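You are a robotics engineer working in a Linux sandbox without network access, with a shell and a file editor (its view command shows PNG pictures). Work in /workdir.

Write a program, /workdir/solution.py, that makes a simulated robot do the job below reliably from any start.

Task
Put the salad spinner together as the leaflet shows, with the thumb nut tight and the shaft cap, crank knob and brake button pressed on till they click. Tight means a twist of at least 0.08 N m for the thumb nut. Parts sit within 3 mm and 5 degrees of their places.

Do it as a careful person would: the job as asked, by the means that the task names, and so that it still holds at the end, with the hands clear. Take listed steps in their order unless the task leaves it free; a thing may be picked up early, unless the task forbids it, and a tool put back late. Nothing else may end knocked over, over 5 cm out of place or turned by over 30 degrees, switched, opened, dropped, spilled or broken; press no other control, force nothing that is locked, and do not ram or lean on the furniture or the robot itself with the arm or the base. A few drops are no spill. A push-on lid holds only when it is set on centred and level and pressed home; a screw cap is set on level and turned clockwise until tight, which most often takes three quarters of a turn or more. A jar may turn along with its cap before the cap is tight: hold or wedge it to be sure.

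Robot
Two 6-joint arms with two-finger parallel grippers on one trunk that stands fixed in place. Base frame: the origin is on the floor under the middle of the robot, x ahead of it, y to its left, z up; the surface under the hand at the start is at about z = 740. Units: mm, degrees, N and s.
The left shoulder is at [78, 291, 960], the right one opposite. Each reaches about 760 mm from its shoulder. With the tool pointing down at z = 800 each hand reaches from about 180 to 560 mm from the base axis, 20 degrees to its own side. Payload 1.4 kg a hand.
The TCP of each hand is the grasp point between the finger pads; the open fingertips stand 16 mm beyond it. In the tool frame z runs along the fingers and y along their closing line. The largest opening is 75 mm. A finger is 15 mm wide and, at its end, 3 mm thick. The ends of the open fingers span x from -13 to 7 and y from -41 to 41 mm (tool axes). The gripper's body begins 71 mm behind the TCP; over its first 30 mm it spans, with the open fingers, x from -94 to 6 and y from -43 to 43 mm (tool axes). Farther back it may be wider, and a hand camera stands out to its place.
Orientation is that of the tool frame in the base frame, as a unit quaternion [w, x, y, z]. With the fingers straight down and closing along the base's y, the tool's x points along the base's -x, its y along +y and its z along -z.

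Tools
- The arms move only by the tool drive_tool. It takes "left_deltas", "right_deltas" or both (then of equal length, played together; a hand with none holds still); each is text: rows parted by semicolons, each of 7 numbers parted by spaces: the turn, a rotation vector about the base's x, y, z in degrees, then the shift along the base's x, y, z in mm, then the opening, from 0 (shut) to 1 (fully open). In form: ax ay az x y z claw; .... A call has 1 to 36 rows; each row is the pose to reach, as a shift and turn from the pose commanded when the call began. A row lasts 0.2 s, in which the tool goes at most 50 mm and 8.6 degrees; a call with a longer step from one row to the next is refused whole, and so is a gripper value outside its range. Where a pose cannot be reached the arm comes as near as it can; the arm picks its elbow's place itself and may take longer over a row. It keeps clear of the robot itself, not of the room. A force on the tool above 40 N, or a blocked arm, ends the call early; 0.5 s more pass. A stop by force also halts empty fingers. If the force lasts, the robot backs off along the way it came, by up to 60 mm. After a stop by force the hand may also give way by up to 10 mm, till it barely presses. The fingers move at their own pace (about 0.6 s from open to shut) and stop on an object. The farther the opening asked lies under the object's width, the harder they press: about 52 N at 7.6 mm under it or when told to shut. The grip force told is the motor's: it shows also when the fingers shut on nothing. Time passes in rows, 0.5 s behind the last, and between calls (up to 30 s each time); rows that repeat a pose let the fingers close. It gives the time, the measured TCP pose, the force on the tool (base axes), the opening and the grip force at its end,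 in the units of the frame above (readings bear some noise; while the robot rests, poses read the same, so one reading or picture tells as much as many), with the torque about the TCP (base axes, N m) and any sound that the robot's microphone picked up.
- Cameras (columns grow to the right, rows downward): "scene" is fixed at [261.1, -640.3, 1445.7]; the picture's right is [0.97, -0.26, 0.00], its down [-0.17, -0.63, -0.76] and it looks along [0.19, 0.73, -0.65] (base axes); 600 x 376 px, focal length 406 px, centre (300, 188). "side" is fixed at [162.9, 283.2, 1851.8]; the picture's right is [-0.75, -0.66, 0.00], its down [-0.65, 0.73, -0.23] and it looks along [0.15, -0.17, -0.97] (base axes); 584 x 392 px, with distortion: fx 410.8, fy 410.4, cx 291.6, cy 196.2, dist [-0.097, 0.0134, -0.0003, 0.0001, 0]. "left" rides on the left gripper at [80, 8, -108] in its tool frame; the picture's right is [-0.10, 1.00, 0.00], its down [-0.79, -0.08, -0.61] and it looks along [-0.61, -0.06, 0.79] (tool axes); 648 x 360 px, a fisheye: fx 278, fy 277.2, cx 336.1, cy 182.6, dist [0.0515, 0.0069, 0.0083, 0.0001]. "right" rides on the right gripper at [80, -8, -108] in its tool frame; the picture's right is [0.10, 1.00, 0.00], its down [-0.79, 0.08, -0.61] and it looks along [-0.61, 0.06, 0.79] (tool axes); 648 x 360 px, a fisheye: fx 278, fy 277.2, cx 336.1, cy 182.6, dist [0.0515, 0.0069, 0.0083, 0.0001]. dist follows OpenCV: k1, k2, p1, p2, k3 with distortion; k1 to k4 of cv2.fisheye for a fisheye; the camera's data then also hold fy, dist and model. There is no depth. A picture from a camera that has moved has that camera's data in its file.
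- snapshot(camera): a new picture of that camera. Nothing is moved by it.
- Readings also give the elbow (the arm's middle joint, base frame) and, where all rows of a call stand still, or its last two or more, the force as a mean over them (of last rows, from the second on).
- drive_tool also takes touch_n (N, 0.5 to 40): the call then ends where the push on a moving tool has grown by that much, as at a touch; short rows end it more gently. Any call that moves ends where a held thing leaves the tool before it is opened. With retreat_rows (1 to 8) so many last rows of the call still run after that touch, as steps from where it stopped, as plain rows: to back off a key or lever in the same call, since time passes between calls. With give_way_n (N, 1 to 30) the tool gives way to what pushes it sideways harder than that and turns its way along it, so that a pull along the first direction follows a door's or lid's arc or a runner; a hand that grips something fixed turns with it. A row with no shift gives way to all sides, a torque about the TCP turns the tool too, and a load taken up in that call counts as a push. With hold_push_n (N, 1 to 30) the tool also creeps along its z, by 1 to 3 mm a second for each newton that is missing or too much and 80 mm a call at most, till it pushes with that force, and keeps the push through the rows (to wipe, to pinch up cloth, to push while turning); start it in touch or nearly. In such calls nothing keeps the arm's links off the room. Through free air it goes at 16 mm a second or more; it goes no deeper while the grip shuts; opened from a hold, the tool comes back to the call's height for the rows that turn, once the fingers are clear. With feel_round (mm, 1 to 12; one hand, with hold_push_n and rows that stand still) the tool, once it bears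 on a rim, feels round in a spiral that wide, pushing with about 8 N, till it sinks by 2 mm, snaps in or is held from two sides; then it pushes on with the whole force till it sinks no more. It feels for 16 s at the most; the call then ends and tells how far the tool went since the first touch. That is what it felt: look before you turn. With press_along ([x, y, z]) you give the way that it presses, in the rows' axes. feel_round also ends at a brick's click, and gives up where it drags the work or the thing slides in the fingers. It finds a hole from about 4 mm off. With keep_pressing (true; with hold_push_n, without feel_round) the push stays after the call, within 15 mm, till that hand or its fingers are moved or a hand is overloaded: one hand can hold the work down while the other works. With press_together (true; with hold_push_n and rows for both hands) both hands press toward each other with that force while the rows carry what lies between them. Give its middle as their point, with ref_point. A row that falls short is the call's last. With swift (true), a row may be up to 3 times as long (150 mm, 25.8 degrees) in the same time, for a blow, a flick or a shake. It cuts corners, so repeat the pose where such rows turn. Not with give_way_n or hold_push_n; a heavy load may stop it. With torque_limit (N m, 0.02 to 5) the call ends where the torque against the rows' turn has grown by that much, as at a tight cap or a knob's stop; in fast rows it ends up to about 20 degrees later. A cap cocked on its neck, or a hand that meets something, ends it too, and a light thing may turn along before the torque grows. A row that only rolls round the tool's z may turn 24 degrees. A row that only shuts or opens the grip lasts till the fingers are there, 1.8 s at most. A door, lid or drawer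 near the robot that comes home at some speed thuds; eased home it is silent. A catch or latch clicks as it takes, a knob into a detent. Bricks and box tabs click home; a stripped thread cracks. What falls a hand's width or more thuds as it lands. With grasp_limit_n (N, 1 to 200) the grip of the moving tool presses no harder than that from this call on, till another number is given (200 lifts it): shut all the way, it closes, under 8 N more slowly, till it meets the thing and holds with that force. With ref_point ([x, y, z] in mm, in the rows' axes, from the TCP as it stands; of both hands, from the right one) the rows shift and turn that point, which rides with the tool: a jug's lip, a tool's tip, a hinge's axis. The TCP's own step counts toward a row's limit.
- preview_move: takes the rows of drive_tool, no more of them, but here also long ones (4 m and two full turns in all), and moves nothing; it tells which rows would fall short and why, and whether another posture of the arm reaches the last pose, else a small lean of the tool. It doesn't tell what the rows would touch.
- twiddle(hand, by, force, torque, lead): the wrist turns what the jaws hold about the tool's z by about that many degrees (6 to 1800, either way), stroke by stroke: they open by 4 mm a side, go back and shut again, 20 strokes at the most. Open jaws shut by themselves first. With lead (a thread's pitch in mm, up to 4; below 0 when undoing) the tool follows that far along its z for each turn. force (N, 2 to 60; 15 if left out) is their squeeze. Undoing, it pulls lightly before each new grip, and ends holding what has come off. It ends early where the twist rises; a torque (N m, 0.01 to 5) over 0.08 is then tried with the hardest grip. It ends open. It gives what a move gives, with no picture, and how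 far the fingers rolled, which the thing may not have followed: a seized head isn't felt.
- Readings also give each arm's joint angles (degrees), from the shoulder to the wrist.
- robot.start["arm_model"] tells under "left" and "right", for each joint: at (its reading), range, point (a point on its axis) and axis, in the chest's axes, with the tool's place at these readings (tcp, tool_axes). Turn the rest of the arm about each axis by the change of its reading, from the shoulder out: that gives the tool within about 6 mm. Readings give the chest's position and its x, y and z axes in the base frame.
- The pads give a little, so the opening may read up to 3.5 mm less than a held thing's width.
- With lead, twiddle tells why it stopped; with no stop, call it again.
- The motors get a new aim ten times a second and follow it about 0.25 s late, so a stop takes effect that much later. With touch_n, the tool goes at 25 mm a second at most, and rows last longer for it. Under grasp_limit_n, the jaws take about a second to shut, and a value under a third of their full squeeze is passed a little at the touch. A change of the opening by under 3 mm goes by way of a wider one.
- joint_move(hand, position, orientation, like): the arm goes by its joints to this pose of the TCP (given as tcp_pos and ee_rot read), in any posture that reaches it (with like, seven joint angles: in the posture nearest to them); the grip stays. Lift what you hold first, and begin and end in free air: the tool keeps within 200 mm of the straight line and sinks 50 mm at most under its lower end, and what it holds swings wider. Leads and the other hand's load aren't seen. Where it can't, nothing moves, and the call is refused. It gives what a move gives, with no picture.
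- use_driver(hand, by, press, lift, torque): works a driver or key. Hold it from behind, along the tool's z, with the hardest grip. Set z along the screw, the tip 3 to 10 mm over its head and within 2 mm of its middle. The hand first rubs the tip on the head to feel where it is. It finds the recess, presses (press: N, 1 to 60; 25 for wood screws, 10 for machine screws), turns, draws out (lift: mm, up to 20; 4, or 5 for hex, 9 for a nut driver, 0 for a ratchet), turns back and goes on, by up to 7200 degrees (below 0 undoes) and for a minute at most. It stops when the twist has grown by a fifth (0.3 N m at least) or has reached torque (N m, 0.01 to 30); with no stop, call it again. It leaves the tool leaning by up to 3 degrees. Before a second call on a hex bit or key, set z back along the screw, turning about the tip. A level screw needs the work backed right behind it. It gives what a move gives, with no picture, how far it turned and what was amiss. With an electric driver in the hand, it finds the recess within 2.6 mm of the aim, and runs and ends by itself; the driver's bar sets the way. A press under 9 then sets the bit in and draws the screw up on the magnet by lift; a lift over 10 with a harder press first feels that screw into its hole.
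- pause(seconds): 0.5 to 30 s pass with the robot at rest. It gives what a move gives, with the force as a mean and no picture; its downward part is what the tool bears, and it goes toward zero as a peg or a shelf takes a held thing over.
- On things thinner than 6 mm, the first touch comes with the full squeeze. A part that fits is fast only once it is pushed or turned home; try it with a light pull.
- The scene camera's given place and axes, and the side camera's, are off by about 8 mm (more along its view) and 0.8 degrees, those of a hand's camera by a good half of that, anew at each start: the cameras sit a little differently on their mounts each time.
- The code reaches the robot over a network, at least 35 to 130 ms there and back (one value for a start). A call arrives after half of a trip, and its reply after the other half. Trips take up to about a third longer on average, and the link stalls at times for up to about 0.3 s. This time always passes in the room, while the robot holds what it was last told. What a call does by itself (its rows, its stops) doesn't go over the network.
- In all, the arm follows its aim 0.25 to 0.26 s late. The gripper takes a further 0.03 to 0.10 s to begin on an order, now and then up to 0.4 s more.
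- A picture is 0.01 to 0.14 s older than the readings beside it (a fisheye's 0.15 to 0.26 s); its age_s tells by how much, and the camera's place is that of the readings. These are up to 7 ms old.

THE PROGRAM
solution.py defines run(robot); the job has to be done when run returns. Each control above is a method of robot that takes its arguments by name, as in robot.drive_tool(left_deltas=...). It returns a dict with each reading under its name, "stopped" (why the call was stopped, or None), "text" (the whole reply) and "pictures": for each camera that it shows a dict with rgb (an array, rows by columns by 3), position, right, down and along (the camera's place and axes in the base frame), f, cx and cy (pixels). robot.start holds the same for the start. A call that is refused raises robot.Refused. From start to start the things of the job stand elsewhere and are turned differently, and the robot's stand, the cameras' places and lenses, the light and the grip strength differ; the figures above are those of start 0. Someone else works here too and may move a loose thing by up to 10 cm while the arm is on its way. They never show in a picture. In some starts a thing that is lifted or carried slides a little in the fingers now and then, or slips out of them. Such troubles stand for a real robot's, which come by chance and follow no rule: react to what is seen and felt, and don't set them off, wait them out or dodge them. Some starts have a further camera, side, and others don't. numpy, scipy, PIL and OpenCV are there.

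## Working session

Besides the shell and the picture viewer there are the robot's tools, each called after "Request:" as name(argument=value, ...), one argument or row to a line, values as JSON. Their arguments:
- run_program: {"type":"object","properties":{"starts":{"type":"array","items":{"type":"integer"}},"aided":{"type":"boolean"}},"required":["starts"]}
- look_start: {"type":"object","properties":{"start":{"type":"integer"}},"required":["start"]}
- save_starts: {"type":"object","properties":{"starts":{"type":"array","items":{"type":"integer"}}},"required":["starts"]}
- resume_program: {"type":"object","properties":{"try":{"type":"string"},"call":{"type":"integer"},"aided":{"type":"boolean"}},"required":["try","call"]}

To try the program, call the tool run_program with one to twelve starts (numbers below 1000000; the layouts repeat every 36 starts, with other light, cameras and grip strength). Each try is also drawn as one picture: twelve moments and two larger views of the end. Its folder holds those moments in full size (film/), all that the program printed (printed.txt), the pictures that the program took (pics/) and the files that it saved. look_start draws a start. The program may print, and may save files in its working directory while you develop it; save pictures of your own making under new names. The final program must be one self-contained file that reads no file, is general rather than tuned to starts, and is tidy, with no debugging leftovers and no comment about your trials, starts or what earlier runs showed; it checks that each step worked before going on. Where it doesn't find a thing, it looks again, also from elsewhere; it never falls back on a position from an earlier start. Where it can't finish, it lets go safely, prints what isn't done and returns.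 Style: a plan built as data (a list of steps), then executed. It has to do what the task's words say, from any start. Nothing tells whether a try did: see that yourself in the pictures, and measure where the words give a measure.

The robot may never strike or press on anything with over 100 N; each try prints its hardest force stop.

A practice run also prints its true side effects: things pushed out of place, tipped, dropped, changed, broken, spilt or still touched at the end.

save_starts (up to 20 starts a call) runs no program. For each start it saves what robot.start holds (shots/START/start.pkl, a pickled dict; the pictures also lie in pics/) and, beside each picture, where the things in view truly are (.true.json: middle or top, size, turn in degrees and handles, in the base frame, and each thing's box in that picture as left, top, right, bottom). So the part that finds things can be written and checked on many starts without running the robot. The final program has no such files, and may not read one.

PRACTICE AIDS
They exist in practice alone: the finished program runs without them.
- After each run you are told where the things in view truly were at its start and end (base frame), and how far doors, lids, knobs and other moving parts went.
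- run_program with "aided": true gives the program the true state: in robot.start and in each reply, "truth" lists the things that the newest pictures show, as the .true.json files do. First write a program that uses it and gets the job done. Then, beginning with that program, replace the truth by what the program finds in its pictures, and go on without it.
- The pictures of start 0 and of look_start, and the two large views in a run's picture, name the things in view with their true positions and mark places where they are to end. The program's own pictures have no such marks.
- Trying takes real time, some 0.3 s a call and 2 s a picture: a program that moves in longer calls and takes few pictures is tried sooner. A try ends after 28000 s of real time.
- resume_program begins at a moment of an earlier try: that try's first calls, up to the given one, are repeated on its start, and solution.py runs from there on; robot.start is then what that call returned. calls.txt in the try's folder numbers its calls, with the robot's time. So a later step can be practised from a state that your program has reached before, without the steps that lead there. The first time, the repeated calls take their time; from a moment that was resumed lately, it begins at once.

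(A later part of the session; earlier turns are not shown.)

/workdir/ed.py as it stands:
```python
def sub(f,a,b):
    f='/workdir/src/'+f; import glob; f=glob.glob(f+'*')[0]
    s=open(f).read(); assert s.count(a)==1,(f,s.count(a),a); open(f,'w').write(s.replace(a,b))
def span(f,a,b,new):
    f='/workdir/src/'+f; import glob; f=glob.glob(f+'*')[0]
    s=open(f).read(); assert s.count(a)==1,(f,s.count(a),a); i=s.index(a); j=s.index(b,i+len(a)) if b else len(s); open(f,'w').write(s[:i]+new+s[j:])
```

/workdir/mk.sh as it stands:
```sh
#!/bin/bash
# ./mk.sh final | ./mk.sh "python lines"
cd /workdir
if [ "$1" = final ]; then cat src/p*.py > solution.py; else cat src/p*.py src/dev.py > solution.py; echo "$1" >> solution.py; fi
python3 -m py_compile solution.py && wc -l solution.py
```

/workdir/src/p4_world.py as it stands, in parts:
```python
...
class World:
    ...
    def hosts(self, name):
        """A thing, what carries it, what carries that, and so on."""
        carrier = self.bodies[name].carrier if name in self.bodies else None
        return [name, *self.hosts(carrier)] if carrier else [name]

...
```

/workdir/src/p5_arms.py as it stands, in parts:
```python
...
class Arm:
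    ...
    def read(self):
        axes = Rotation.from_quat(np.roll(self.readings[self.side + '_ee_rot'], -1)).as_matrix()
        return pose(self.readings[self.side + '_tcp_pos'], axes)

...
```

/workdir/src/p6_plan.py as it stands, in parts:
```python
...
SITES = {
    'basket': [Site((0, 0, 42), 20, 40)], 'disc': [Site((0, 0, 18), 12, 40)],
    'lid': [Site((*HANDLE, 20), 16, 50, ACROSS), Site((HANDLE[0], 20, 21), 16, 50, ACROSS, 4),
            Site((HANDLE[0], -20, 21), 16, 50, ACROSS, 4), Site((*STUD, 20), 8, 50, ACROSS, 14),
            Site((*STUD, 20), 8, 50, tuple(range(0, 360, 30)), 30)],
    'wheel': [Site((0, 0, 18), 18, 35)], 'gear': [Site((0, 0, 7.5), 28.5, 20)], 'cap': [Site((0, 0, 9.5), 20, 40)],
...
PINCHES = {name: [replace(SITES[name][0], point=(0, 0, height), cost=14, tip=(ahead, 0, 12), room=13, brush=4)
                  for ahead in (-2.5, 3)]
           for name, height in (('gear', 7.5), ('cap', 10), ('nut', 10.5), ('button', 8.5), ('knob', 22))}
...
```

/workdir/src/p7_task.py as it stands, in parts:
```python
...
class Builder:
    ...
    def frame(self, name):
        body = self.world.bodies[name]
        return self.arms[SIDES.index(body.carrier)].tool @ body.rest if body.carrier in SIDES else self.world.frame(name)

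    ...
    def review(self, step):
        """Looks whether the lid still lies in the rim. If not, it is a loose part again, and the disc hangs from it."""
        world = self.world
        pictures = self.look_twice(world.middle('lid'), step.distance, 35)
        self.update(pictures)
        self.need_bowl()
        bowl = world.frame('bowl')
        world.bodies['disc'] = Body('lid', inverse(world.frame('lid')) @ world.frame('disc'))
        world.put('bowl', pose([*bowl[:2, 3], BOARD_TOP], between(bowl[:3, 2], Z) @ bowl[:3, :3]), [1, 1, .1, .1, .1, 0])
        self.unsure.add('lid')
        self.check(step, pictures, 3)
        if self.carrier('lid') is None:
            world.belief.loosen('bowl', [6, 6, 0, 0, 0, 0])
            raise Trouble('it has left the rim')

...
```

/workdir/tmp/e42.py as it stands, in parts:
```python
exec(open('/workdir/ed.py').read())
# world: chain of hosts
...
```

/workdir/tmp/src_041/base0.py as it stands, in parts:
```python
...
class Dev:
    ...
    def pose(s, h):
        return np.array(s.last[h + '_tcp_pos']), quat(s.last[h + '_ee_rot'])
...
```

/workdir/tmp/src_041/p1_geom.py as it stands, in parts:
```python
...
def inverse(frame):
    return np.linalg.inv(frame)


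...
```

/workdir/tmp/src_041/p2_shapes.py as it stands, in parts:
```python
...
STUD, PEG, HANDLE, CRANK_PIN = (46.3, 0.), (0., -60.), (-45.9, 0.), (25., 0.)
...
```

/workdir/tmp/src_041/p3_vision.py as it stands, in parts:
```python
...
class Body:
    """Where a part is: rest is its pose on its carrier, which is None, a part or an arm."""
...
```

```bash
cd /workdir; cat src/p6*.py
```

```text
# ---------------------------------------------------------------- planning

PITCHES = np.array([-28, -20, -10, 0, 8, 16, 24, 31, 37, 42, 47, 51.])
FINGER_SKIN = {way: np.r_[shape.corners, shape.solids[0].edges[::2, 0], shape.solids[1].edges[:, 0]]
               for way, shape in FINGERS.items()}
PALM_SKIN = np.concatenate([solid.skin() for solid in PALM.solids])
HAND_BALLS = np.array([[0, 30, -15, 25], [0, -30, -15, 25], [-25, 40, -55, 40], [-25, -40, -55, 40],
                       [-44, 0, -100, 55], [40, 0, -115, 15], [86, 0, -116, 28]], float)
TRUNK = np.array([145., 0, 960])  # its front and its top
LINK_RADIUS = 45.
EYE = np.array([80., 0, -108])
RELEASE_ROOM, LEAST_GAP = 13., 4.5
STROKE_STEP, THREAD_CAUGHT, THREAD_PITCH = 7.5, 6.5, 1.
ONE_WAY = ('lid', 'wheel')


class NoWay(Trouble):
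    """Something stands in the way of every route."""


@dataclass(frozen=True)
class Site:
    """Where a part is gripped: a point, the width there, the squeeze, and the ways to close on it.

    Tip is where the point lies between the fingers, room how much wider they open, and brush how much
    nearer than usual they may come to other things.
    """
    point: tuple
    width: float
    force: float
    ways: tuple = tuple(range(0, 360, 15))
    cost: float = 0
    tip: tuple = (1.5, 0, 11.5)
    room: float = 20
    brush: float = 0

    def grasps(self, ways, pitches):
        return pose(self.point, tool_axes(ways, pitches)) @ pose(np.negative(self.tip))


ACROSS = (90, 270)
SITES = {
    'basket': [Site((0, 0, 42), 20, 40)], 'disc': [Site((0, 0, 18), 12, 40)],
    'lid': [Site((*HANDLE, 20), 16, 50, ACROSS), Site((HANDLE[0], 20, 21), 16, 50, ACROSS, 4),
            Site((HANDLE[0], -20, 21), 16, 50, ACROSS, 4), Site((*STUD, 20), 8, 50, ACROSS, 14),
            Site((*STUD, 20), 8, 50, tuple(range(0, 360, 30)), 30)],
    'wheel': [Site((0, 0, 18), 18, 35)], 'gear': [Site((0, 0, 7.5), 28.5, 20)], 'cap': [Site((0, 0, 9.5), 20, 40)],
    'nut': [Site((0, 0, 8.5), 24, 25)], 'button': [Site((0, 0, 9), 26, 40)],
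    'knob': [Site((0, 0, 20), 18, 40), Site((0, 0, 27), 18, 45, cost=6, brush=1.5)]}
# With the very fingertips, to get a small part out of a tight place.
PINCHES = {name: [replace(SITES[name][0], point=(0, 0, height), cost=14, tip=(ahead, 0, 12), room=13, brush=4)
                  for ahead in (-2.5, 3)]
           for name, height in (('gear', 7.5), ('cap', 10), ('nut', 10.5), ('button', 8.5), ('knob', 22))}
PINCHES['button'].append(replace(SITES['button'][0], point=(0, 0, 7)))  # where it lies on its top


@dataclass
class Move:
    """One way to take a part somewhere: grasp is the tool's pose on the part."""
    cost: float
    arm: Arm
    site: Site
    grasp: np.ndarray
    goal: np.ndarray


def balls(arm, joints):
    """Balls along the links and round the hand: centres and radii."""
    points, _, tool = arm.chain.links(joints + arm.world.belief[arm.side, 'zero'])
    base = arm.world.belief[arm.side, 'base']
    centres = [points[..., i:i + 1, :] * (1 - part) + points[..., i + 1:i + 2, :] * part
               for i, parts in ((1, (.5, .75, 1)), (2, (.25, .5, .75, 1)), (3, (1,))) for part in parts]
    return (np.concatenate(centres + [carry(tool, HAND_BALLS[:, :3])], -2) + base,
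            np.r_[[LINK_RADIUS] * len(centres), HAND_BALLS[:, 3]])


def trunk_gaps(arm, joints):
    """The gaps between the trunk and the forearm, the wrist and the hand, as the robot reckons them."""
    points, _, tool = arm.chain.links(joints)
    links = np.stack([.25 * points[..., 2, :] + .75 * points[..., 3, :], points[..., 3, :], points[..., 4, :]], -2)
    gaps = (np.concatenate([links, carry(tool, PALM.corners)], -2) - TRUNK)[..., ::2].max(-1)
    return gaps - np.r_[[LINK_RADIUS] * 3, np.zeros(len(PALM.corners))]


def strain(arm, joints):
    """How awkward postures are; infinite where they cannot be taken."""
    margin, (_, _, elbow, wrist, swing, roll) = arm.chain.margin(joints), np.moveaxis(joints, -1, 0)
    gaps = trunk_gaps(arm, joints)
    gap, heel = gaps.min(-1), gaps[..., 3:][..., PALM.corners[:, 0] < -90].min(-1)  # the robot gives the heel more room
    cost = (8 * ramp(-margin, -12, -2) ** 2 + ((swing - 90) / 45) ** 2 + (roll / 80) ** 2
            + 3 * ramp(-elbow, -50, -25) + 6 * ramp(elbow - np.minimum(wrist, 0), 135, 155)
            + 8 * ramp(-gap, -28, 0) + 20 * ramp(-heel, -30, -18))
    folded = (elbow - np.minimum(wrist, 0) > 158) | (gap < 0)
    return np.where((margin > 2) & ~folded, cost, np.inf)


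class Room:
    """What one arm has to keep clear of; ahead are postures that the other arm is going to take."""

    def __init__(self, arm, other=None, without=(), ahead=()):
        self.arm, world, self.other = arm, arm.world, None
        self.frames = {name: world.frame(name) for name in world.bodies
                       if world.root(name) not in SIDES and name not in without}
        if other:
            centres, radii = balls(other, np.array([other.joints, *ahead]))
            self.other = centres.reshape(-1, 3), np.tile(radii, len(centres))
            if other.held:
                self.frames[other.held] = other.tool @ world.bodies[other.held].rest

    def gaps(self, points):
        flat = points.reshape(-1, 3)
        gaps = flat[:, 2] - 900 if not self.frames else np.full(len(flat), 90.)
        for name, frame in self.frames.items():
            near = np.flatnonzero(norm(flat - frame[:3, 3]) < SHAPES[name].extent + (1e3 if name == 'board' else 110))
            local = (flat[near] - frame[:3, 3]) @ frame[:3, :3]
            gaps[near] = np.minimum.reduce([gaps[near]] + [piece.gap(local) for piece in BULK[name]])
        return gaps.reshape(points.shape[:-1])

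    def other_gaps(self, points):
        if self.other is None:
            return np.full(points.shape[:-1], 1e3)
        return (norm(points[..., None, :] - self.other[0]) - self.other[1]).min(-1)

    def clearances(self, tools, joints, opening, load=np.zeros((0, 3)), brush=0):
        """For each pose, the gaps round the hand, its load and the links; fingertips count 4 mm thinner."""
        hand = np.concatenate([skin + Y * way * opening / 2 for way, skin in FINGER_SKIN.items()] + [PALM_SKIN])
        centres, radii = balls(self.arm, joints)
        links = radii == LINK_RADIUS
        leeway = 4 * (hand[:, 2] > 8) + brush * (hand[:, 2] > -20)
        return np.concatenate([self.gaps(carry(tools, hand)) + leeway, self.gaps(carry(tools, load)),
                               self.gaps(centres[..., links, :]) - LINK_RADIUS,
                               self.other_gaps(centres) - radii - 20, trunk_gaps(self.arm, joints) + 25], -1)

    def admits(self, tools, opening, brush=0):
        return self.clearances(tools, self.arm.joints_for(tools), opening, brush=brush).min() > 0

    def crowding(self, tools, opening, lifts, brush, least=LEAST_GAP):
        """A cost for standing close to things, at poses and above them; infinite where the hand would touch."""
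        cost = np.zeros(len(tools))
        for lift in lifts:
            live = np.flatnonzero(np.isfinite(cost))
            if len(live):
                raised = shifted(tools[live], Z * lift)
                joints = self.arm.joints_for(raised, rough=True)
                gaps = self.clearances(raised, joints, opening, brush=brush)
                cost[live] += np.where((gaps.min(1) > least) & (self.arm.chain.margin(joints) > 1),
                                       (np.maximum(least + 9 - gaps, 0) ** 2).sum(1) / 400, np.inf)
        return cost

    def climb(self, tool, level):
        """Joint angles from a pose up to a level, drawn in where the arm would not reach straight up."""
        inward = -unit((tool[:3, 3] - self.arm.chain.base) * [1, 1, 0])
        changes = grid(range(0, 100, 8), range(0, 25, 6))
        changes = changes[np.argsort(changes @ [1, 2.5])]
        path = [self.arm.joints_for(tool)]
        for lift in np.linspace(0, level - tool[2, 3], max(0, math.ceil((level - tool[2, 3]) / 28)) + 1)[1:]:
            options = pose(tool[:3, 3] + Z * lift + np.outer(changes[:, 0], inward),
                           about(np.cross(Z, inward), changes[:, 1]) @ tool[:3, :3])
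            joints = self.arm.joints_for(options)
            reached = self.arm.chain.margin(joints) > 1
            if reached.any():
                path.append(joints[reached.argmax()])
        return path

    def way_over(self, goal, opening, load, out=0 * Z, back=0 * Z):
        """The room to spare and the joint path to a pose: up, across and down, as low as leaves room.

        Out and back are steps aside at its ends.
        """
        start, ways = self.arm.tool, []
        for level in range(int(min(start[2, 3], goal[2, 3])), 1060, 30):
            path = [*[self.arm.joints] * bool(out.any()), *self.climb(shifted(start, out), level),
                    *self.climb(shifted(goal, back), level)[::-1], *[self.arm.joints_for(goal)] * bool(back.any())]
            joints = np.concatenate([np.linspace(a, b, 2 + int(abs(b - a).max() / 1.5)) for a, b in zip(path, path[1:])])
            tools = self.arm.tool_at(joints)
            gaps = self.clearances(tools, joints, opening, load).min(1)
            gone = np.r_[0, np.cumsum(norm(np.diff(carry(tools, HAND_BALLS[:, :3]), axis=0)).max(1))]
            wanted = np.minimum.reduce([np.full(len(gaps), 25.)] + [
                gap - 2 + .3 * np.maximum(way - 25, 0) for gap, way in ((gaps[0], gone), (gaps[-1], gone[-1] - gone))])
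            if (gaps >= wanted).all():
                return np.inf, path[1:]
            ways.append(((gaps - np.minimum(wanted, 10)).min(), path[1:]))
        return max(ways, key=lambda way: way[0])

    def route(self, goal, opening, load):
        """A joint path to a pose, if need be round something that overhangs one of its ends."""
        for steps in ([{}], *([{end: step} for step in ring(24, 8)] for end in ('out', 'back'))):
            spare, path = max((self.way_over(goal, opening, load, **step) for step in steps), key=lambda way: way[0])
            if spare > -3:
                return path
        raise NoWay(f'no free way for the {self.arm.side} arm')

    def view(self, point, distance, elevation, earlier, along=0 * Z):
        """The cost and the pose of the best look at a point, from another side than the earlier eyes."""
        ways, pitches, rolls, lengths, aside = grid(
            range(-90, 91, 15), range(-10, 51, 10), (0, -80, 80) if elevation > 60 else [0],
            distance + np.array([0, 40, 90]), (-.8, -.4, 0, .4, .8)).T
        lines = unit(Z - .4 * X + np.outer(aside, Y)) * lengths[:, None]
        tools = pose(point, tool_axes(ways + self.arm.outward(point), pitches) @ about(Z, rolls)) @ pose(-EYE - lines)
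        joints, eyes = self.arm.joints_for(tools, rough=True), carry(tools, [EYE])[:, 0]
        cost = (strain(self.arm, joints) + ((90 - tilt_of(unit(eyes - point)) - elevation) / 13) ** 2
                + (lengths - distance) / 20 + 3 * aside ** 2 - 12 * abs(unit(eyes - point) @ (along * [1, 1, 0])))
        for eye in earlier:
            cost += 10 * ramp(unit(eyes - point) @ unit(eye - point), .55, 1)
        centres, radii = balls(self.arm, joints)
        cost[(self.other_gaps(centres) - radii).min(1) < 45] = np.inf
        best = np.argsort(cost)[:90]
        lines = point + unit(eyes[best] - point)[:, None] * np.arange(30, 170, 7.)[:, None]
        hidden = np.minimum(self.gaps(lines), self.other_gaps(lines) + 10).min(1)
        cost = cost[best] + self.crowding(tools[best], FULL_OPENING, [0], 0, 20) + 12 * ramp(-hidden, -10, 0)
        return cost.min(), tools[best[cost.argmin()]]

    def strokes(self, frame, site):
        """The best sweep of the hand round a part, clockwise: its cost and its grasps."""
        ways, sweeps = np.arange(135, -136, -STROKE_STEP) + self.arm.outward(frame[:3, 3]), [(np.inf, None)]
        for pitch in PITCHES[PITCHES >= 0]:
            tools = shifted(site.grasps(ways, pitch), frame[:3, 3])
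            joints = self.arm.joints_for(tools)
            cost, stretch = strain(self.arm, joints) + pitch / 15, 6 * ramp(-joints[:, 2], -50, -25)
            able = np.flatnonzero(np.isfinite(cost))
            cost[able] += self.crowding(tools[able], site.width + site.room, (0, THREAD_CAUGHT), site.brush)
            for first, last in combinations(range(len(ways)), 2):
                some, span = slice(first, last + 1), (last - first) * STROKE_STEP
                if 30 <= span <= 195:
                    sweeps.append((cost[some].mean() + stretch[some].max() + 2e3 / span, tools[some]))
        cost, tools = min(sweeps, key=lambda sweep: sweep[0])
        return cost, None if tools is None else shifted(tools, -frame[:3, 3])

    def grasps(self, name, frame, site, flips):
        """The grasps on a part at a pose that this arm can take: costs, grasps and their pitches."""
        ways, pitches = grid(site.ways, np.arange(-180, 180, 7.5) if flips else PITCHES).T
        grasps = site.grasps(ways, pitches)
        tools = frame @ grasps
        slant = tilt_of(-tools[:, :3, 2])
        cost = strain(self.arm, self.arm.joints_for(tools, rough=True)) + (tools[:, 2, 1] / .15) ** 2
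        able = np.flatnonzero(np.isfinite(cost) & (slant < 53) & (abs(tools[:, 2, 1]) < .45))
        self.frames[name] = frame
        cost = cost[able] + self.crowding(tools[able], site.width + site.room, (0, 14, 34), site.brush)
        del self.frames[name]
        order = np.argsort(cost)[:np.isfinite(cost).sum()]
        if name not in ONE_WAY:
            order = order[np.unique(pitches[able][order], return_index=True)[1]]
        return cost[order], grasps[able][order], pitches[able][order]

    def best(self, site, cost, grasps, goals, lifts, least=LEAST_GAP):
        """The cheapest of the pairs of a grasp and a goal that leaves room for the hand."""
        tools = goals @ grasps
        elbow = self.arm.joints_for(shifted(tools, Z * lifts[-1]), rough=True)[:, 2]
        cost = cost + strain(self.arm, self.arm.joints_for(tools, rough=True)) + 3 * ramp(-elbow, -40, -24)
        order = np.argsort(cost)[:np.isfinite(cost).sum()]
        for some in np.array_split(order[:600], max(1, len(order[:600]) // 60)):
            total = cost[some] + self.crowding(tools[some], site.width + RELEASE_ROOM, lifts, site.brush, least)
            if np.isfinite(total).any():
                pick = some[total.argmin()]
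                return Move(total.min(), self.arm, site, grasps[pick], goals[pick])
        return None


def cheapest(moves):
    return min((move for move in moves if move), key=lambda move: move.cost, default=None)


class Planner:
    """Chooses the arm, the grasp and, where one move will not do, a place to set the part down."""

    def __init__(self, arms, name, tried):
        self.name, self.tried, self.world = name, tried, arms[0].world
        self.rooms = [Room(arm, without=[name]) for arm in arms]

    def holds(self, frame, flips=False):
        for room, site in product(self.rooms, SITES[self.name] + (PINCHES[self.name] if flips else [])):
            cost, grasps, pitches = room.grasps(self.name, frame, site, flips)
            for move in self.tried:
                if move.arm is room.arm and move.site == site:
                    cost = cost + 2 + 16 * ramp((grasps[:, :3, :3] * move.grasp[:3, :3]).sum((1, 2)), 2.55, 2.95)
            if len(cost):
                yield room, site, cost + site.cost, grasps, pitches

    def direct(self, frame, goals, costs, lift):
        moves = []
        for room, site, cost, grasps, pitches in self.holds(frame):
            cost = cost + ((pitches - 8) / 22) ** 2
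            one, other = grid(range(len(cost)), range(len(goals))).astype(int).T
            moves.append(room.best(site, cost[one] + costs[other], grasps[one], goals[other], (0, lift)))
        return cheapest(moves)

    def free_spots(self, frame, count):
        """Well spread places on the board with room for the part and a hand."""
        room, radius = self.rooms[0], SHAPES[self.name].radius
        low, high = np.array([BOARD_FRONT, -BOARD_SIDE]) + radius + 22, np.array([BOARD_BACK, BOARD_SIDE]) - radius - 22
        spots = carry(room.frames['board'], grid(*(np.arange(a, b, 15) for a, b in zip(low, high)), [0]))
        space = np.min([norm((spots - other[:3, 3])[:, :2]) - SHAPES[name].radius
                        for name, other in room.frames.items() if name != 'board'], axis=0) - radius
        stretch = norm(spots[:, :2] - [[[60, 300]], [[60, -300]]])
        cost = np.where(space > 15, 6 * ramp(-space, -70, -15) + norm(spots - frame[:3, 3]) / 250
                        + (abs(stretch - 420) / 80).min(0) + ramp(stretch.max(0), 500, 650), np.inf)
        chosen = []
        while len(chosen) < count and np.isfinite(cost.min()):
            chosen.append((cost.min(), spots[cost.argmin()]))
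            cost[norm(spots - chosen[-1][1]) < 65] = np.inf
        return chosen

    def set_down(self, holds, spot):
        """The best move to a spot: the part comes to stand there, or else to lie on its side."""
        moves, shape = [], SHAPES[self.name]
        steady = {'knob': 14, 'wheel': 12}.get(self.name, 33 if self.name in TUMBLING else 5)
        for room, site, cost, grasps, pitches in holds:
            one, pitch, way = grid(range(len(cost)), PITCHES, range(-105, 106, 15)).T
            one = one.astype(int)
            tilt = abs(wrapped(pitch - pitches[one]))
            price = cost[one] + ((pitch - 8) / 25) ** 2 + np.where(
                tilt <= steady, 6 * (tilt / steady) ** 2, 40 + ((tilt - 90) / 7) ** 2)
            keep = (tilt <= steady) | ((abs(tilt - 90) < 19) & (self.name in TUMBLING))
            axes = tool_axes(way[keep] + room.arm.outward(spot), pitch[keep]) @ np.swapaxes(
                grasps[one[keep], :3, :3], 1, 2)
            places = spot - axes[:, :, 2] * [1, 1, 0] * shape.height / 2
            places[:, 2] -= (axes[:, 2] @ SKIN[self.name].T).min(1) - 1.5
            moves.append(room.best(site, price[keep], grasps[one[keep]], pose(places, axes), (0, 30)))
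        return cheapest(moves)

    def by_way_of(self, frame, goals, costs, lift):
        """The best first move, where the part has to be set down and taken anew."""
        holds, moves = list(self.holds(frame, self.name in TUMBLING)), []
        for cost, spot in self.free_spots(frame, 7):
            move = self.set_down(holds, spot)
            if move:
                axes = move.goal[:3, :3]
                onward = None
                if tilt_of(axes[:, 2]) < 45:
                    onward = self.direct(pose(spot, between(axes[:, 2], Z) @ axes), goals, costs, lift)
                move.cost += cost + (onward.cost if onward else 40)
                moves.append(move)
        return cheapest(moves)
```

```bash
cd /workdir; sed -n 1,110p src/p4*.py; cat tmp/t47.py; cat tmp/dryall.txt
```

```text
# ---------------------------------------------------------------- finding things

SIDES = ('left', 'right')
STRAY, STRAY_RANGE = np.array([.14, .09, .09, .1, .1, .1]), 25.
COLOUR = {'bowl': 'tinted', 'basket': 'green', 'disc': 'yellow', 'lid': 'white', 'wheel': 'red', 'gear': 'red',
          'cap': 'green', 'nut': 'black', 'knob': 'white', 'button': 'orange'}
LARGE = ('lid', 'disc', 'basket', 'bowl')
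SMALL = ('wheel', 'gear', 'cap', 'nut', 'knob', 'button')
TOOTHED, TUMBLING = ('wheel', 'gear'), SMALL[1:]
HOLE = {'cap': 3.3, 'nut': 3.3, 'knob': 3.3, 'button': 6.3}
CELL = 3.
# For the search from above: the height of the part's mark, and (inner radius, outer radius, weight) of rings.
PATTERN = {
    'lid': (11, [(0, 88, 1), (102, 118, -1)]), 'disc': (10, [(0, 72, 1), (88, 104, -1)]),
    'basket': (45, [(0, 65, 1), (105, 125, -1)]), 'bowl': (1, [(57, 74, 1), (25, 48, -.6), (88, 100, -.4)]),
    'wheel': (10, [(0, 27, 1), (43, 52, -1)]), 'gear': (8, [(0, 11, 1), (22, 30, -1)]),
    'cap': (9, [(0, 8, 1), (19, 26, -1)]), 'nut': (9, [(0, 10, 1), (20, 27, -1)]),
    'knob': (31, [(0, 7, 1), (15, 22, -1)]), 'button': (8, [(0, 10, 1), (21, 28, -1)])}


def window(inner, outer):
    half = int(outer / CELL) + 1
    distance = CELL * np.hypot(*np.ogrid[-half:half + 1, -half:half + 1])
    inside = ((distance >= inner) & (distance <= outer)).astype(np.float32)
    return inside / inside.sum()


def phases(name):
    """Guesses for a toothed part: turned by a third of a tooth either way."""
    return [(name, np.eye(6)[5] * SHAPES[name].period / way) for way in (3, -3) if name in TOOTHED]


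class World:
    """Where the parts are and how the arms' readings err."""

    def __init__(self):
        self.belief, self.bodies, self.stances, self.clicked = Belief(), {}, {}, set()
        self.count, self.gains = 0, {side: np.ones(3) for side in SIDES}
        for side in SIDES:
            self.belief.reset((side, 'mount'), [3, 3, 5.5, .35, .35, .35])
            self.belief.reset((side, 'zero'), np.full(6, 1.8))
            self.belief.reset((side, 'base'), np.full(3, 6.))
            self.belief.reset((side, 'sag'), [0, .03, .04, .3, .35, .3], [0, .055, .02, .5, .7, .5])

    def note(self, stances):
        """Takes note of the arms' postures for a picture."""
        for side, stance in stances.items():
            earlier = self.stances.get(side)
            way = 1e3 if earlier is None else norm(stance.joints - earlier.joints)
            if way < .15:
                stance.stray = earlier.stray
            else:
                self.count += 1
                stance.stray = 'stray', self.count
                if earlier is None:
                    self.belief.reset(stance.stray, STRAY)
                else:
                    self.belief.follow(stance.stray, earlier.stray, .93 * math.exp(-way / STRAY_RANGE), STRAY)
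            self.stances[side] = stance
        return dict(self.stances)

    def accept(self, fit):
        self.belief = fit.belief
        for name, body in self.bodies.items():
            body.rest = body.rest @ nudge(self.belief[name])
            self.belief.mean[self.belief.at[name]] = 0
        current = [stance.stray for stance in self.stances.values()]
        for key in [k for k in self.belief.at if k[0] == 'stray' and k[1] < self.count - 4 and k not in current]:
            self.belief.drop(key)

    def put(self, name, rest, spread, carrier=None):
        self.bodies[name] = Body(carrier, rest)
        self.belief.reset(name, spread)

    def frame(self, name):
        """The pose of a thing that is not held."""
        body = self.bodies[name]
        return body.rest if body.carrier is None else self.frame(body.carrier) @ body.rest

    def middle(self, name):
        return carry(self.frame(name), Z * SHAPES[name].height / 2)

    def hosts(self, name):
        """A thing, what carries it, what carries that, and so on."""
        carrier = self.bodies[name].carrier if name in self.bodies else None
        return [name, *self.hosts(carrier)] if carrier else [name]

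    def root(self, name):
        return self.hosts(name)[-1]

    def group(self, root):
        return [name for name in self.bodies if self.root(name) == root]

    def sight(self, picture, belief=None):
        return Sight(picture, self.bodies, belief or self.belief)

    def outlined(self, names):
        """The clear bowl's outline is of use only while it is empty."""
        return [name for name in names if name != 'bowl' or self.group(name) == [name]]

    def fit(self, pictures, names, reaches=(6, 4, 2.5, 1.5, 1.5), guesses=(), start=None):
        """The best fit from a start, or from a guess: a thing and a change of its pose."""
        names, fits = self.outlined(names), []
        for name, change in [(None, 0), *guesses]:
            mean = (start or self.belief).mean.copy()
            mean[self.belief.at.get(name, [])] += change
            fits.append(fit_outlines(pictures, self.bodies, self.belief, names, reaches, mean))
        return max(fits, key=lambda fit: fit.share(*names))

    def refit(self, pictures, names):
exec(open('/workdir/offl.py').read())
# offline: review on the last two pictures, then plan the reseat
for run,ns in (('041_start134',(667,668)),('039_start92',(958,960)),('041_start124',(518,519)),('041_start129',(730,731))):
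    B,P=pics(run,*ns); W=B.world; B.unsure=set(); B.look_twice=lambda *a:P; step=PLAN[-1]
    try: B.review(step); print(run,'fine',est('lid'))
    except Trouble as t:
        print(run,t,est('lid'),est('disc'),est('cap'),B.unsure)
        try:
            m,last=B.choose_move(step); print(m.cost,last,m.arm.side,m.site.point,m.arm.joints_for(W.frame('lid')@m.grasp),m.arm.joints_for(m.goal@m.grasp),heading(m.goal[:3,0]))
        except Trouble as t: print(t)
```

```bash
cd /workdir; cat src/dev.py; cat src/p5*.py
```

```text
# ================================================================ development harness (not part of the final program)
import pickle, time, os, traceback, functools, glob
np.set_printoptions(precision=1, suppress=True, linewidth=220)
FULL={'bowl':'spinner bowl','basket':'spinner basket','disc':'drive disc','lid':'spinner lid','wheel':'crank wheel','gear':'small gear','cap':'shaft cap','nut':'thumb nut','knob':'crank knob','button':'brake button','board':'spinner board'}
class D:
    log=None; n=0; truth={}; B=None; t0=time.time(); pics=0; calls=[]; sim=0; cpu=0
def L(*a):
    print('[%d %ds]'%(D.n,time.time()-D.t0),*[('%.2f'%x if isinstance(x,(float,np.floating)) else x) for x in a],file=D.log,flush=True)
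def tr(n):
    t=D.truth.get(FULL[n]); return '' if t is None else 'T%s y%d t%d'%([int(x) for x in t['centre']],t['yaw'],t['tilt'])
def est(n):
    T=D.B.frame(n); return '%s E%s y%.0f t%.1f %s'%(n,carry(T,Z*SHAPES[n].height/2),heading(T[:3,0]),tilt_of(T[:3,2]),tr(n))
class Proxy:
    def __init__(s,r): s.r=r; s.start=r.start; s.Refused=r.Refused
    def __getattr__(s,name):
        def f(**kw):
            D.n+=1
            if time.time()-D.t0>MAXREAL: raise SystemError('time is up')
            try: r=getattr(s.r,name)(**kw)
            except s.r.Refused as e: L('REFUSED',name,e); raise
            for t in r.get('truth',[]): D.truth[t['name']]=t
            ex=[l for l in r['text'].split('\n') if not l.startswith(('time','left_','right_','chest','left joints','right joints','taken','stops so far'))]
            if ex: L('  reply',ex)
            D.calls.append((D.n,name,kw,{k:v for k,v in r.items() if k not in('pictures','text')}))
            return r
        return f
def wrap(cls,name,after=None,before=None):
    f=getattr(cls,name)
    @functools.wraps(f)
    def g(self,*a,**k):
        if before: before(self,*a,**k)
        r=f(self,*a,**k)
        if after: after(self,r,*a,**k)
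        return r
    setattr(cls,name,g)
def draw(W,pictures,belief,tag):
    for p in pictures:
        S=W.sight(p,belief); k=2; im=(255*(cv2.resize(p.rgb,None,fx=k,fy=k,interpolation=cv2.INTER_CUBIC).clip(0,255)/255)**.8).astype(np.uint8)
        for n in list(W.bodies)+[(p.side,1),(p.side,-1)]:
            P,uv,nm,c=S.outline(n)
            if not len(P): continue
            off,w=p.edges(uv,nm,c,1.5)
            for (u,v),o,ww in zip(uv,off,w): cv2.circle(im,(int(((u+.5)*k-.5)*16),int(((v+.5)*k-.5)*16)),14,(0,255,255) if ww>.15 and abs(o)<.8 else (255,0,255),-1,cv2.LINE_AA,4)
        cv2.imwrite('o%04d_%s.jpg'%(p.n,p.side),im[...,::-1],[1,88])
def state(B):
    W=B.world
    return dict(mean=W.belief.mean.copy(),cov=W.belief.cov.copy(),at=dict(W.belief.at),bodies={n:(b.carrier,b.rest.copy()) for n,b in W.bodies.items()},count=W.count,gains=W.gains,
      stances={h:(s.read,s.width,s.stray) for h,s in W.stances.items()},unsure=set(B.unsure),clicked=set(W.clicked),parked=[a.side for a in B.parked],truth=dict(D.truth),n=D.n,
      readings={k:v for k,v in B.arms[0].readings.items() if k!='pictures'},arms=[{k:v for k,v in a.__dict__.items() if k not in('robot','world','chain','readings')} for a in B.arms])
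def restore(B,s):
    W=B.world; W.belief.mean,W.belief.cov,W.belief.at=s['mean'],s['cov'],s['at']; W.bodies={n:Body(*b) for n,b in s['bodies'].items()}; W.count=s['count']; W.gains=s['gains']
    B.arms[0].readings.update(s['readings'])
    for a,d in zip(B.arms,s['arms']): a.__dict__.update(d)
    W.stances={h:Stance(h,B.arms[SIDES.index(h)].chain,*v) for h,v in s['stances'].items()}; B.unsure=s['unsure']; W.clicked=s.get('clicked',set()); B.parked={a for a in B.arms if a.side in s['parked']}; D.truth=s['truth']; D.n=s['n']
def first(run):
    k=run.split('start')[-1]
    return pickle.load(open((glob.glob('/workdir/runs/*_start%s/first.pkl'%k)+['/workdir/shots/%s/start.pkl'%k])[0],'rb'))
def checkpoint(B,tag):
    pickle.dump(state(B),open('state_%s.pkl'%tag,'wb')); L('== checkpoint',tag,'call',D.n)
def on_picture(B,p,arm,data=None):
    p.n=D.n; D.pics+=1; raw=data or arm.readings['pictures'][arm.side]
    pickle.dump(dict(pic=raw,side=arm.side,state=state(B)),open('p%04d_%s.pkl'%(D.n,arm.side),'wb'))
def shares(f): return ' '.join('%s:%.2f/%d'%(n if isinstance(n,str) else 'f',f.share(n),e) for n,e in f.expected.items() if e>6)
def install():
    wrap(Builder,'picture',on_picture)
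    wrap(Builder,'update',lambda B,f,P,*a,**k:(L('  update',[p.side[0] for p in P],shares(f)),draw(B.world,P,None,'')))
    wrap(World,'calibrate',lambda W,f,P:(L('calibrated',shares(f)),draw(W,P,None,'')))
    wrap(World,'choose',lambda W,r,n,P,*a,**k:(L('  choose',n,r[0].share(n),'lead',r[1]),len(P)<5 and draw(W,P,r[0].belief,'')))
    wrap(World,'search',lambda W,r,n,P,*a,**k:L('  search',n,len(P),[(round(float(s),2),f.round()) for s,f in r[:2]]) if len(P)>3 or r[0][0]<.6 else None)
    wrap(World,'find_pin',lambda W,r,P:L('  pin',len(P),'lead',r,est('wheel')))
    wrap(World,'find_hole',lambda W,r,n,P:L('  hole',n,len(P),r,'axis',np.array2string(W.frame(n)[:3,2],precision=2)))
    wrap(Arm,'bear_down',lambda a,r,f,s:len(s)>4 and pr(a,a.readings,f,ff=1))
    wrap(World,'turn_over',lambda W,r,n:L('  turned over',n))
    wrap(Builder,'get_bearings',lambda B,r:[L('  ',est(n)) for n in B.world.bodies])
    wrap(Builder,'carry_out',None,lambda B,s:checkpoint(B,s.part))
    wrap(Builder,'tighten',None,lambda B,s:(checkpoint(B,'tighten'),setattr(D,'step',s)))
    wrap(Builder,'clear_hands',None,lambda B:(L('clearing'),L(''.join(traceback.format_exception(D.exc))) if getattr(D,'exc',0) else 0))
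    co=Builder.carry_out
    def guarded(B,s):
        try: return co(B,s)
        except Exception as e: D.exc=e; raise
    Builder.carry_out=guarded
    wrap(Builder,'locate',lambda B,r,n:L('located',est(n)))
    def mv(B,r,step):
        m,last=r; T=m.goal@m.grasp; P=B.world.frame(step.part)@m.grasp
        L('move',step.part,m.arm.side,'last' if last else 'relay','cost',m.cost,'site',m.site.point,'pick',m.arm.joints_for(P).round(),'pitch %.0f'%tilt_of(-P[:3,2]),'goal',m.goal[:3,3].round(),m.arm.joints_for(T).round(),'pitch %.0f tilt %.0f yaw %.0f'%(tilt_of(-T[:3,2]),tilt_of(m.goal[:3,2]),heading(m.goal[:3,0])))
    wrap(Builder,'choose_move',mv)
    wrap(Builder,'take',lambda B,r,n,m:L('took',est(n),'w',m.arm.width))
    wrap(Builder,'see_in_hand',lambda B,r,s,P:(L('  in hand',est(s.part),'miss',(B.frame(s.part)-B.seat(s))[:3,3],'|',est(s.host)),draw(B.world,P,None,'')))
    wrap(Builder,'check',lambda B,r,s,P,d:L('checked',B.carrier(s.part),est(s.part)))
    wrap(Builder,'sink',None,lambda B,a,s,h:setattr(D,'step',s))
    wrap(Arm,'settle',lambda a,r,t,tol:L('  settled',(a.tool-t)[:3,3],'trim',np.array2string(a.trim,precision=2)))
    wrap(Arm,'set_fingers',lambda a,r,o,**k:L('  fingers',o,a.width,'tool',a.tool[:3,3]) if k and a.held is None and not getattr(D,'quiet',0) else None)
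    def pr(a,r,force,rows=10,path=(),**k):
        if not getattr(D,'quiet',0): L('  press',force,k,'turn %d'%len(path) if len(path) else '','off',(D.B.frame(D.step.part)-D.B.seat(D.step))[:3,3],'F',r[a.side+'_contact_force'],'w',a.width,tr(D.step.part))
    wrap(Arm,'press',pr)
    wrap(Builder,'stroke',lambda B,r,*a:L('  stroke',*r,'above',B.above_seat(PLAN_NUT),est('nut'),est('lid'),'T',[B.arms[0].readings[h+'_torque'][2] for h in SIDES]))
    wrap(Builder,'watch',lambda B,r,a,*x:L('  watch',len(r),B.other(a).tool[:3,3],B.other(a).joints.round()))
    wrap(Room,'strokes',lambda R,r,*a:L('  strokes',R.arm.side,r[0],r[1] is not None and ((len(r[1])-1)*6,'pitch %.0f'%tilt_of(-r[1][0,:3,2]))))
    init=Trouble.__init__
    def trouble(s,*a):
        init(s,*a); L('TROUBLE',*a); D.troubles+=1
        if D.troubles>MAXT: raise RuntimeError('too many troubles')
    Trouble.__init__=trouble
final_run=run; PLAN_NUT=PLAN[6]
def run(robot):
    D.log=open('log.txt','w'); D.t0=time.time(); D.n=0; D.calls=[]; D.pics=0; D.troubles=0; D.exc=None; D.truth={t['name']:t for t in robot.start.get('truth',[])}
    if not getattr(D,'installed',0): install(); D.installed=1
    P=Proxy(robot); init=Builder.__init__; plan=list(PLAN); bearings=Builder.get_bearings
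    def start(B,r):
        D.B=B
        if RESUME:
            s=pickle.load(open('/workdir/runs/%s/state_%s.pkl'%RESUME,'rb')); P.start=first(RESUME[0]); init(B,P); restore(B,s)
        else: init(B,r); pickle.dump(r.start,open('first.pkl','wb'))
    Builder.__init__=start
    names=[s.part for s in PLAN]
    if UNTIL: del PLAN[names.index(UNTIL)+1:]
    if RESUME:
        Builder.get_bearings=lambda B:None; del PLAN[:names.index(RESUME[1] if RESUME[1] in names else 'nut')]
    PLAN[:]=[s for s in PLAN if s.part not in SKIP]
    try: (EXPERIMENT or final_run)(P)
    except Exception: traceback.print_exc(); traceback.print_exc(file=D.log)
    finally:
        Builder.__init__=init; PLAN[:]=plan; Builder.get_bearings=bearings
        pickle.dump(D.calls,open('calls.pkl','wb')); L('END pics',D.pics,'cpu',time.process_time()); print('calls',D.n,'pics',D.pics,'real %ds'%(time.time()-D.t0))
MAXREAL=3300; SKIP=(); RESUME=None; UNTIL=None; MAXT=3; EXPERIMENT=None

def odd(robot):
    B=Builder(robot); B.get_bearings()
    def mount(step,move):
        arm=move.arm
        B.see_in_hand(step,[B.picture(arm)]); L('ODD DONE',est(step.part))
        if step is not steps[-1]: B.recover()
        raise StopIteration
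    B.mount=mount
    parts=ONLY or [n for n in ('disc','lid')+SMALL if FULL[n] in D.truth and D.truth[FULL[n]]['tilt']>4 and not (n in('disc','nut') and D.truth[FULL[n]]['tilt']<100)]
    L('odd parts',parts)
    steps=[Step(n,'bowl',(0,0,100) if n in('disc','lid','gear','cap') else (-40,0,115),10,20,'set') for n in parts]
    for s in steps:
        try: B.carry_out(s)
        except Trouble as t: L('GAVE UP',t)
        except StopIteration: pass
ONLY=()

# ---------------------------------------------------------------- the arms

FULL_OPENING, PAD_GIVE = 75., 1.2
LAG = np.array([.18, .45, .3, .2, .2, .2])
PRELOAD = np.array([.9, 1.3, 1.3, 1.1, 1., 1.])
STIFFNESS = np.array([80., 80, 80, 10, 10, 10])  # N m a radian
TRAVEL_PACE, FINE_PACE = 10., 4.5  # degrees a row; faster, the shoulder, the elbow and the wrist overshoot
MOST_BEND = 7.2  # degrees; with a joint much farther from its command, the arm counts as blocked


class Slip(Trouble):
    """A held part has left the fingers."""


class Arm:
    """One arm. Joint angles are as read; tool poses are true ones, by what the world believes."""

    def __init__(self, robot, world, side, readings):
        self.robot, self.world, self.side, self.readings = robot, world, side, readings
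        self.chain = Chain(readings['arm_model'][side], readings['chest position'])
        self.aim, self.opening, self.held, self.held_width = self.read, FULL_OPENING, None, 0.
        self.lead, self.trim = np.zeros(6), np.zeros(6)
        camera = readings['pictures'][side]
        axes = Rotation.from_matrix(np.array([camera['right'], camera['down'], camera['along']]).T).as_matrix()
        self.mount = inverse(self.read) @ pose(camera['position'], axes)

    @property
    def read(self):
        axes = Rotation.from_quat(np.roll(self.readings[self.side + '_ee_rot'], -1)).as_matrix()
        return pose(self.readings[self.side + '_tcp_pos'], axes)

    @property
    def joints(self):
        return self.chain.joints(self.read)

    @property
    def width(self):
        return self.readings[self.side + '_width']

    @property
    def tool(self):
        return self.tool_at(self.joints)

    def errors(self, joints):
        belief, last = self.world.belief, self.world.stances.get(self.side)
        errors = belief[self.side, 'zero'] + belief[self.side, 'sag'] * self.chain.weight_torques(joints)
        if last is None:
            return errors
        return errors + belief[last.stray] * np.exp(-norm(joints - last.joints) / STRAY_RANGE)[..., None]

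    def tool_at(self, joints):
        return shifted(self.chain.tool(joints + self.errors(joints)), self.world.belief[self.side, 'base'])

    def joints_for(self, tool, rough=False):
        true = self.chain.joints(shifted(tool, -self.world.belief[self.side, 'base']))
        guess = true - self.world.belief[self.side, 'zero']
        return guess if rough else true - self.errors(guess)

    def within_reach(self, tools):
        """The joint path through poses, as far as the arm reaches them."""
        path = self.joints_for(tools)
        return path[np.minimum.accumulate(self.chain.margin(path)) > -2]

    def outward(self, place):
        return heading(place - self.chain.base)

    def call(self, control, **arguments):
        try:
            reply = getattr(self.robot, control)(**arguments)
        except self.robot.Refused as refusal:
            raise Trouble(f'the robot refused a move: {refusal}') from None
        self.readings.update(reply)
        for sound in re.findall('snap|click|pop', str(reply.get('heard'))):
            (self.world.clicked.discard if sound == 'pop' else self.world.clicked.add)(self.held)
        if self.held and self.opening == 0 and self.width < self.held_width - 5:
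            self.aim = None
            raise Slip(f'the {self.held} slipped out')
        return reply

    def relax(self):
        """Makes the measured pose the commanded one, which takes the load off."""
        read, self.lead, self.trim = self.read, np.zeros(6), np.zeros(6)
        self.call('joint_move', hand=self.side, position=read[:3, 3].tolist(),
                  orientation=np.roll(Rotation.from_matrix(read[:3, :3]).as_quat(), 1).tolist(),
                  like=list(self.readings[self.side + '_joint angles']))
        self.aim = read

    def drive(self, poses, origin, **options):
        rows = np.c_[turn_of(poses[:, :3, :3] @ origin[:3, :3].T), poses[:, :3, 3] - origin[:3, 3],
                     np.full(len(poses), self.opening / FULL_OPENING)]
        text = ';'.join(' '.join(f'{value:.3f}' for value in row) for row in rows)
        self.aim = None
        return self.call('drive_tool', **{self.side + '_deltas': text}, **options)

    def rows_along(self, start, path, pace):
        """Joint angles to command from a start along a path, with the joints' friction made up for."""
        rows = [start]
        for last, goal in zip([self.joints, *path], path):
            self.lead = np.where(abs(goal - last) > .15, LAG * np.sign(goal - last), self.lead)
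            way = goal + self.lead + self.trim - rows[-1]
            tools = self.chain.tool(rows[-1] + np.outer(np.linspace(0, 1, 9), way))
            effort = max(abs(way[:4]).max() / pace, 8 * norm(np.diff(tools[:, :3, 3], axis=0)).max() / 38,
                         8 * norm(turn_of(tools[1:, :3, :3] @ np.swapaxes(tools[:-1, :3, :3], 1, 2))).max() / 8.2)
            easing = .5 * (effort > 2)
            parts = np.linspace(0, 1, int((1 + easing) * effort) + 2)[1:]
            parts -= easing * np.sin(2 * np.pi * parts) / (2 * np.pi)
            rows += list(rows[-1] + np.outer(parts, way))
        return np.array(rows[1:])

    def follow(self, path, pace=FINE_PACE):
        if self.aim is None:
            self.relax()
        poses = self.chain.tool(self.rows_along(self.chain.joints(self.aim), [*path, path[-1]], pace))
        for part in np.array_split(poses, math.ceil(len(poses) / 16)):
            if self.aim is None:
                self.relax()
            reply = self.drive(part, self.aim)
            short = 'out of reach' in reply['text']
            if reply['stopped'] or (short and norm((self.read - part[-1])[:3, 3]) > 10):
                raise Trouble(f'the {self.side} arm did not get through')
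            self.aim = None if short else part[-1]

    def glide(self, target, height):
        """Goes straight up or down by a height to the target, as far as the arm reaches."""
        ways = np.linspace(-height, 0, math.ceil(abs(height) / 12) + 1)[1:]
        path = self.within_reach(shifted(target, np.outer(ways, Z)))
        if len(path):
            self.follow(path)

    def rise(self, height):
        self.glide(shifted(self.tool, Z * height), height)

    def settle(self, target, tolerance):
        """Comes to the target with every joint moving as it would on the way further down."""
        goal = self.joints_for(target)
        if self.chain.margin(goal) < -2:
            raise Trouble(f'the {self.side} arm does not reach')
        sinking = self.joints_for(shifted(target, -Z), rough=True) - self.joints_for(target, rough=True)
        backs = np.where(sinking > -.002, 1, -1) * np.maximum(PRELOAD, np.outer(range(6, 40, 2), abs(sinking)))
        back = backs[np.argmax(self.tool_at(goal - backs)[:, 2, 3] > target[2, 3] + 5)]
        for _ in range(6):
            self.follow(goal - np.outer([1, 1, .7, .45, .25, .1, .02, 0], back))
            miss = (self.tool - target)[:3, 3]
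            if norm(miss[:2]) < tolerance and abs(miss[2]) < 2:
                return
            self.trim = np.clip(self.trim + .7 * (goal - self.joints), -1.5, 1.5)

    def swing(self, centre, degrees):
        """The joint path that turns the tool about the upright through a point."""
        angles = np.linspace(0, degrees, math.ceil(abs(degrees) / 7.5) + 1)[1:]
        return self.within_reach(spun(self.tool, centre, about(Z, angles)))

    def circle(self, tools, last):
        """Goes along poses that lie round a part, from the nearest of them to the one named."""
        first = np.argmax(tools[:, :3, 1] @ self.tool[:3, 1])
        self.follow(self.joints_for(tools[np.linspace(first, last, abs(last - first) + 1).round().astype(int)]))

    def bends(self, joints, force):
        """How far the soft joints yield under a push straight down. To spare the wrist, it may lean as the hand does."""
        points, axes, tool = self.chain.links(joints)
        tip, leans = carry(tool, [12 * Z]), np.arange(0, .56, .025)
        pushes = force * (leans[:, None] * unit((tip - points[..., 4:5, :]) * [1, 1, 0]) - Z)
        options = np.degrees(pushes @ np.swapaxes(np.cross(axes, tip - points), -1, -2) / 1000 / STIFFNESS)
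        least = (np.maximum(abs(options[..., 3:]).max(-1), MOST_BEND) + leans).argmin(-1)
        bends = np.take_along_axis(options, least[..., None, None], -2)[..., 0, :]
        return bends * np.minimum(1, MOST_BEND / abs(bends).max(-1, keepdims=True))

    def bear_down(self, force, shares):
        """Pushes on what the hand bears on, with one share of a force after the other."""
        if self.aim is None:
            self.relax()
        joints = self.chain.joints(self.aim)
        poses = self.chain.tool(joints + np.outer(shares, self.bends(joints, force)))
        self.aim = None if self.drive(poses, self.aim)['stopped'] else poses[-1]

    def press(self, force, rows=10, path=(), **options):
        """Creeps down until it pushes with a force, standing still or along a path. A firm push is built up first."""
        lower = self.chain.tool(self.joints_for(shifted(self.tool, -5 * Z)))
        down, start = unit((lower - self.read)[:3, 3]), self.joints + self.lead + self.trim
        course = np.array([start, *(self.rows_along(start, path, 1.4 * FINE_PACE)[:36] if len(path) else [start] * rows)])
        if force > 4:
            self.bear_down(force, (.35, .7, 1))
            course += self.bends(course, force)
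        poses = self.chain.tool(course)
        return self.drive(poses[1:], poses[0], hold_push_n=force, press_along=down.tolist(), **options)

    def set_fingers(self, opening, **options):
        """Opens or shuts the fingers. Where they jam between other things as they open, they go half the way back."""
        if self.aim is None:
            self.relax()
        aim, before, self.opening = self.aim, self.width, min(opening, FULL_OPENING)
        self.drive(aim[None], aim, **options)
        if self.width < self.opening - 1.5:
            self.opening = (before + PAD_GIVE + self.width) / 2
            self.drive(aim[None], aim)
        self.aim = aim
```

```bash
cd /workdir; cat > tmp/e50.py <<'EOF'
exec(open('/workdir/ed.py').read())
sub('p6',"""# With the very fingertips,""","""BY_THE_NUT = replace(SITES['nut'][0], point=(*STUD, 41.5), force=50, cost=8)  # for the lid with its parts on
# With the very fingertips,""")
sub('p6',"""        for room, site in product(self.rooms, SITES[self.name] + (PINCHES[self.name] if flips else [])):""","""        sites = SITES[self.name] + (PINCHES[self.name] if flips else [])
        for room, site in product(self.rooms, sites + [BY_THE_NUT] * (self.name in self.world.hosts('nut')[1:])):""")
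sub('p7',"""        world.bodies['disc'] = Body('lid', inverse(world.frame('lid')) @ world.frame('disc'))
""","""        world.bodies['disc'] = Body('lid', pose(-10 * Z, world.frame('lid')[:3, :3].T @ world.frame('disc')[:3, :3]))
""")
EOF
python3 tmp/e50.py; ./mk.sh "MAXT=20; MAXREAL=7500"; timeout 300 python3 tmp/t47.py; cat tmp/dryall.txt
```

```text
2445 solution.py
041_start134 it has left the rim lid E[634.3 112.1 865.7] y-156 t1.4  disc E[634.7 111.7 855.5] y-38 t0.8  cap E[633.9 111.9 876.3] y-46 t0.9  set()
14.579522389597313 True left (46.3, 0.0, 41.5) [ 26.   47.3  61.7  36.6 111.   29.3] [ 12.8  49.9  57.2  41.7  67.9 -33.8] 142.00023619891522
039_start92 it has left the rim lid E[566.7 -33.6 863.2] y-126 t3.9  disc E[566.5 -32.8 853. ] y-27 t3.9  cap E[566.8 -33.9 873.4] y-50 t4.0  {'nut'}
5.154828611162105 True left (-45.9, 0.0, 20) [28.7 56.7 50.6 33.3 88.5 -3.7] [27.1 53.4 59.4 25.4 84.1 -4.1] -128.0115501378517
041_start124 fine lid E[489.1 106.  860.3] y-122 t0.0 
041_start129 fine lid E[595.1 108.  860.2] y-36 t0.0 
```

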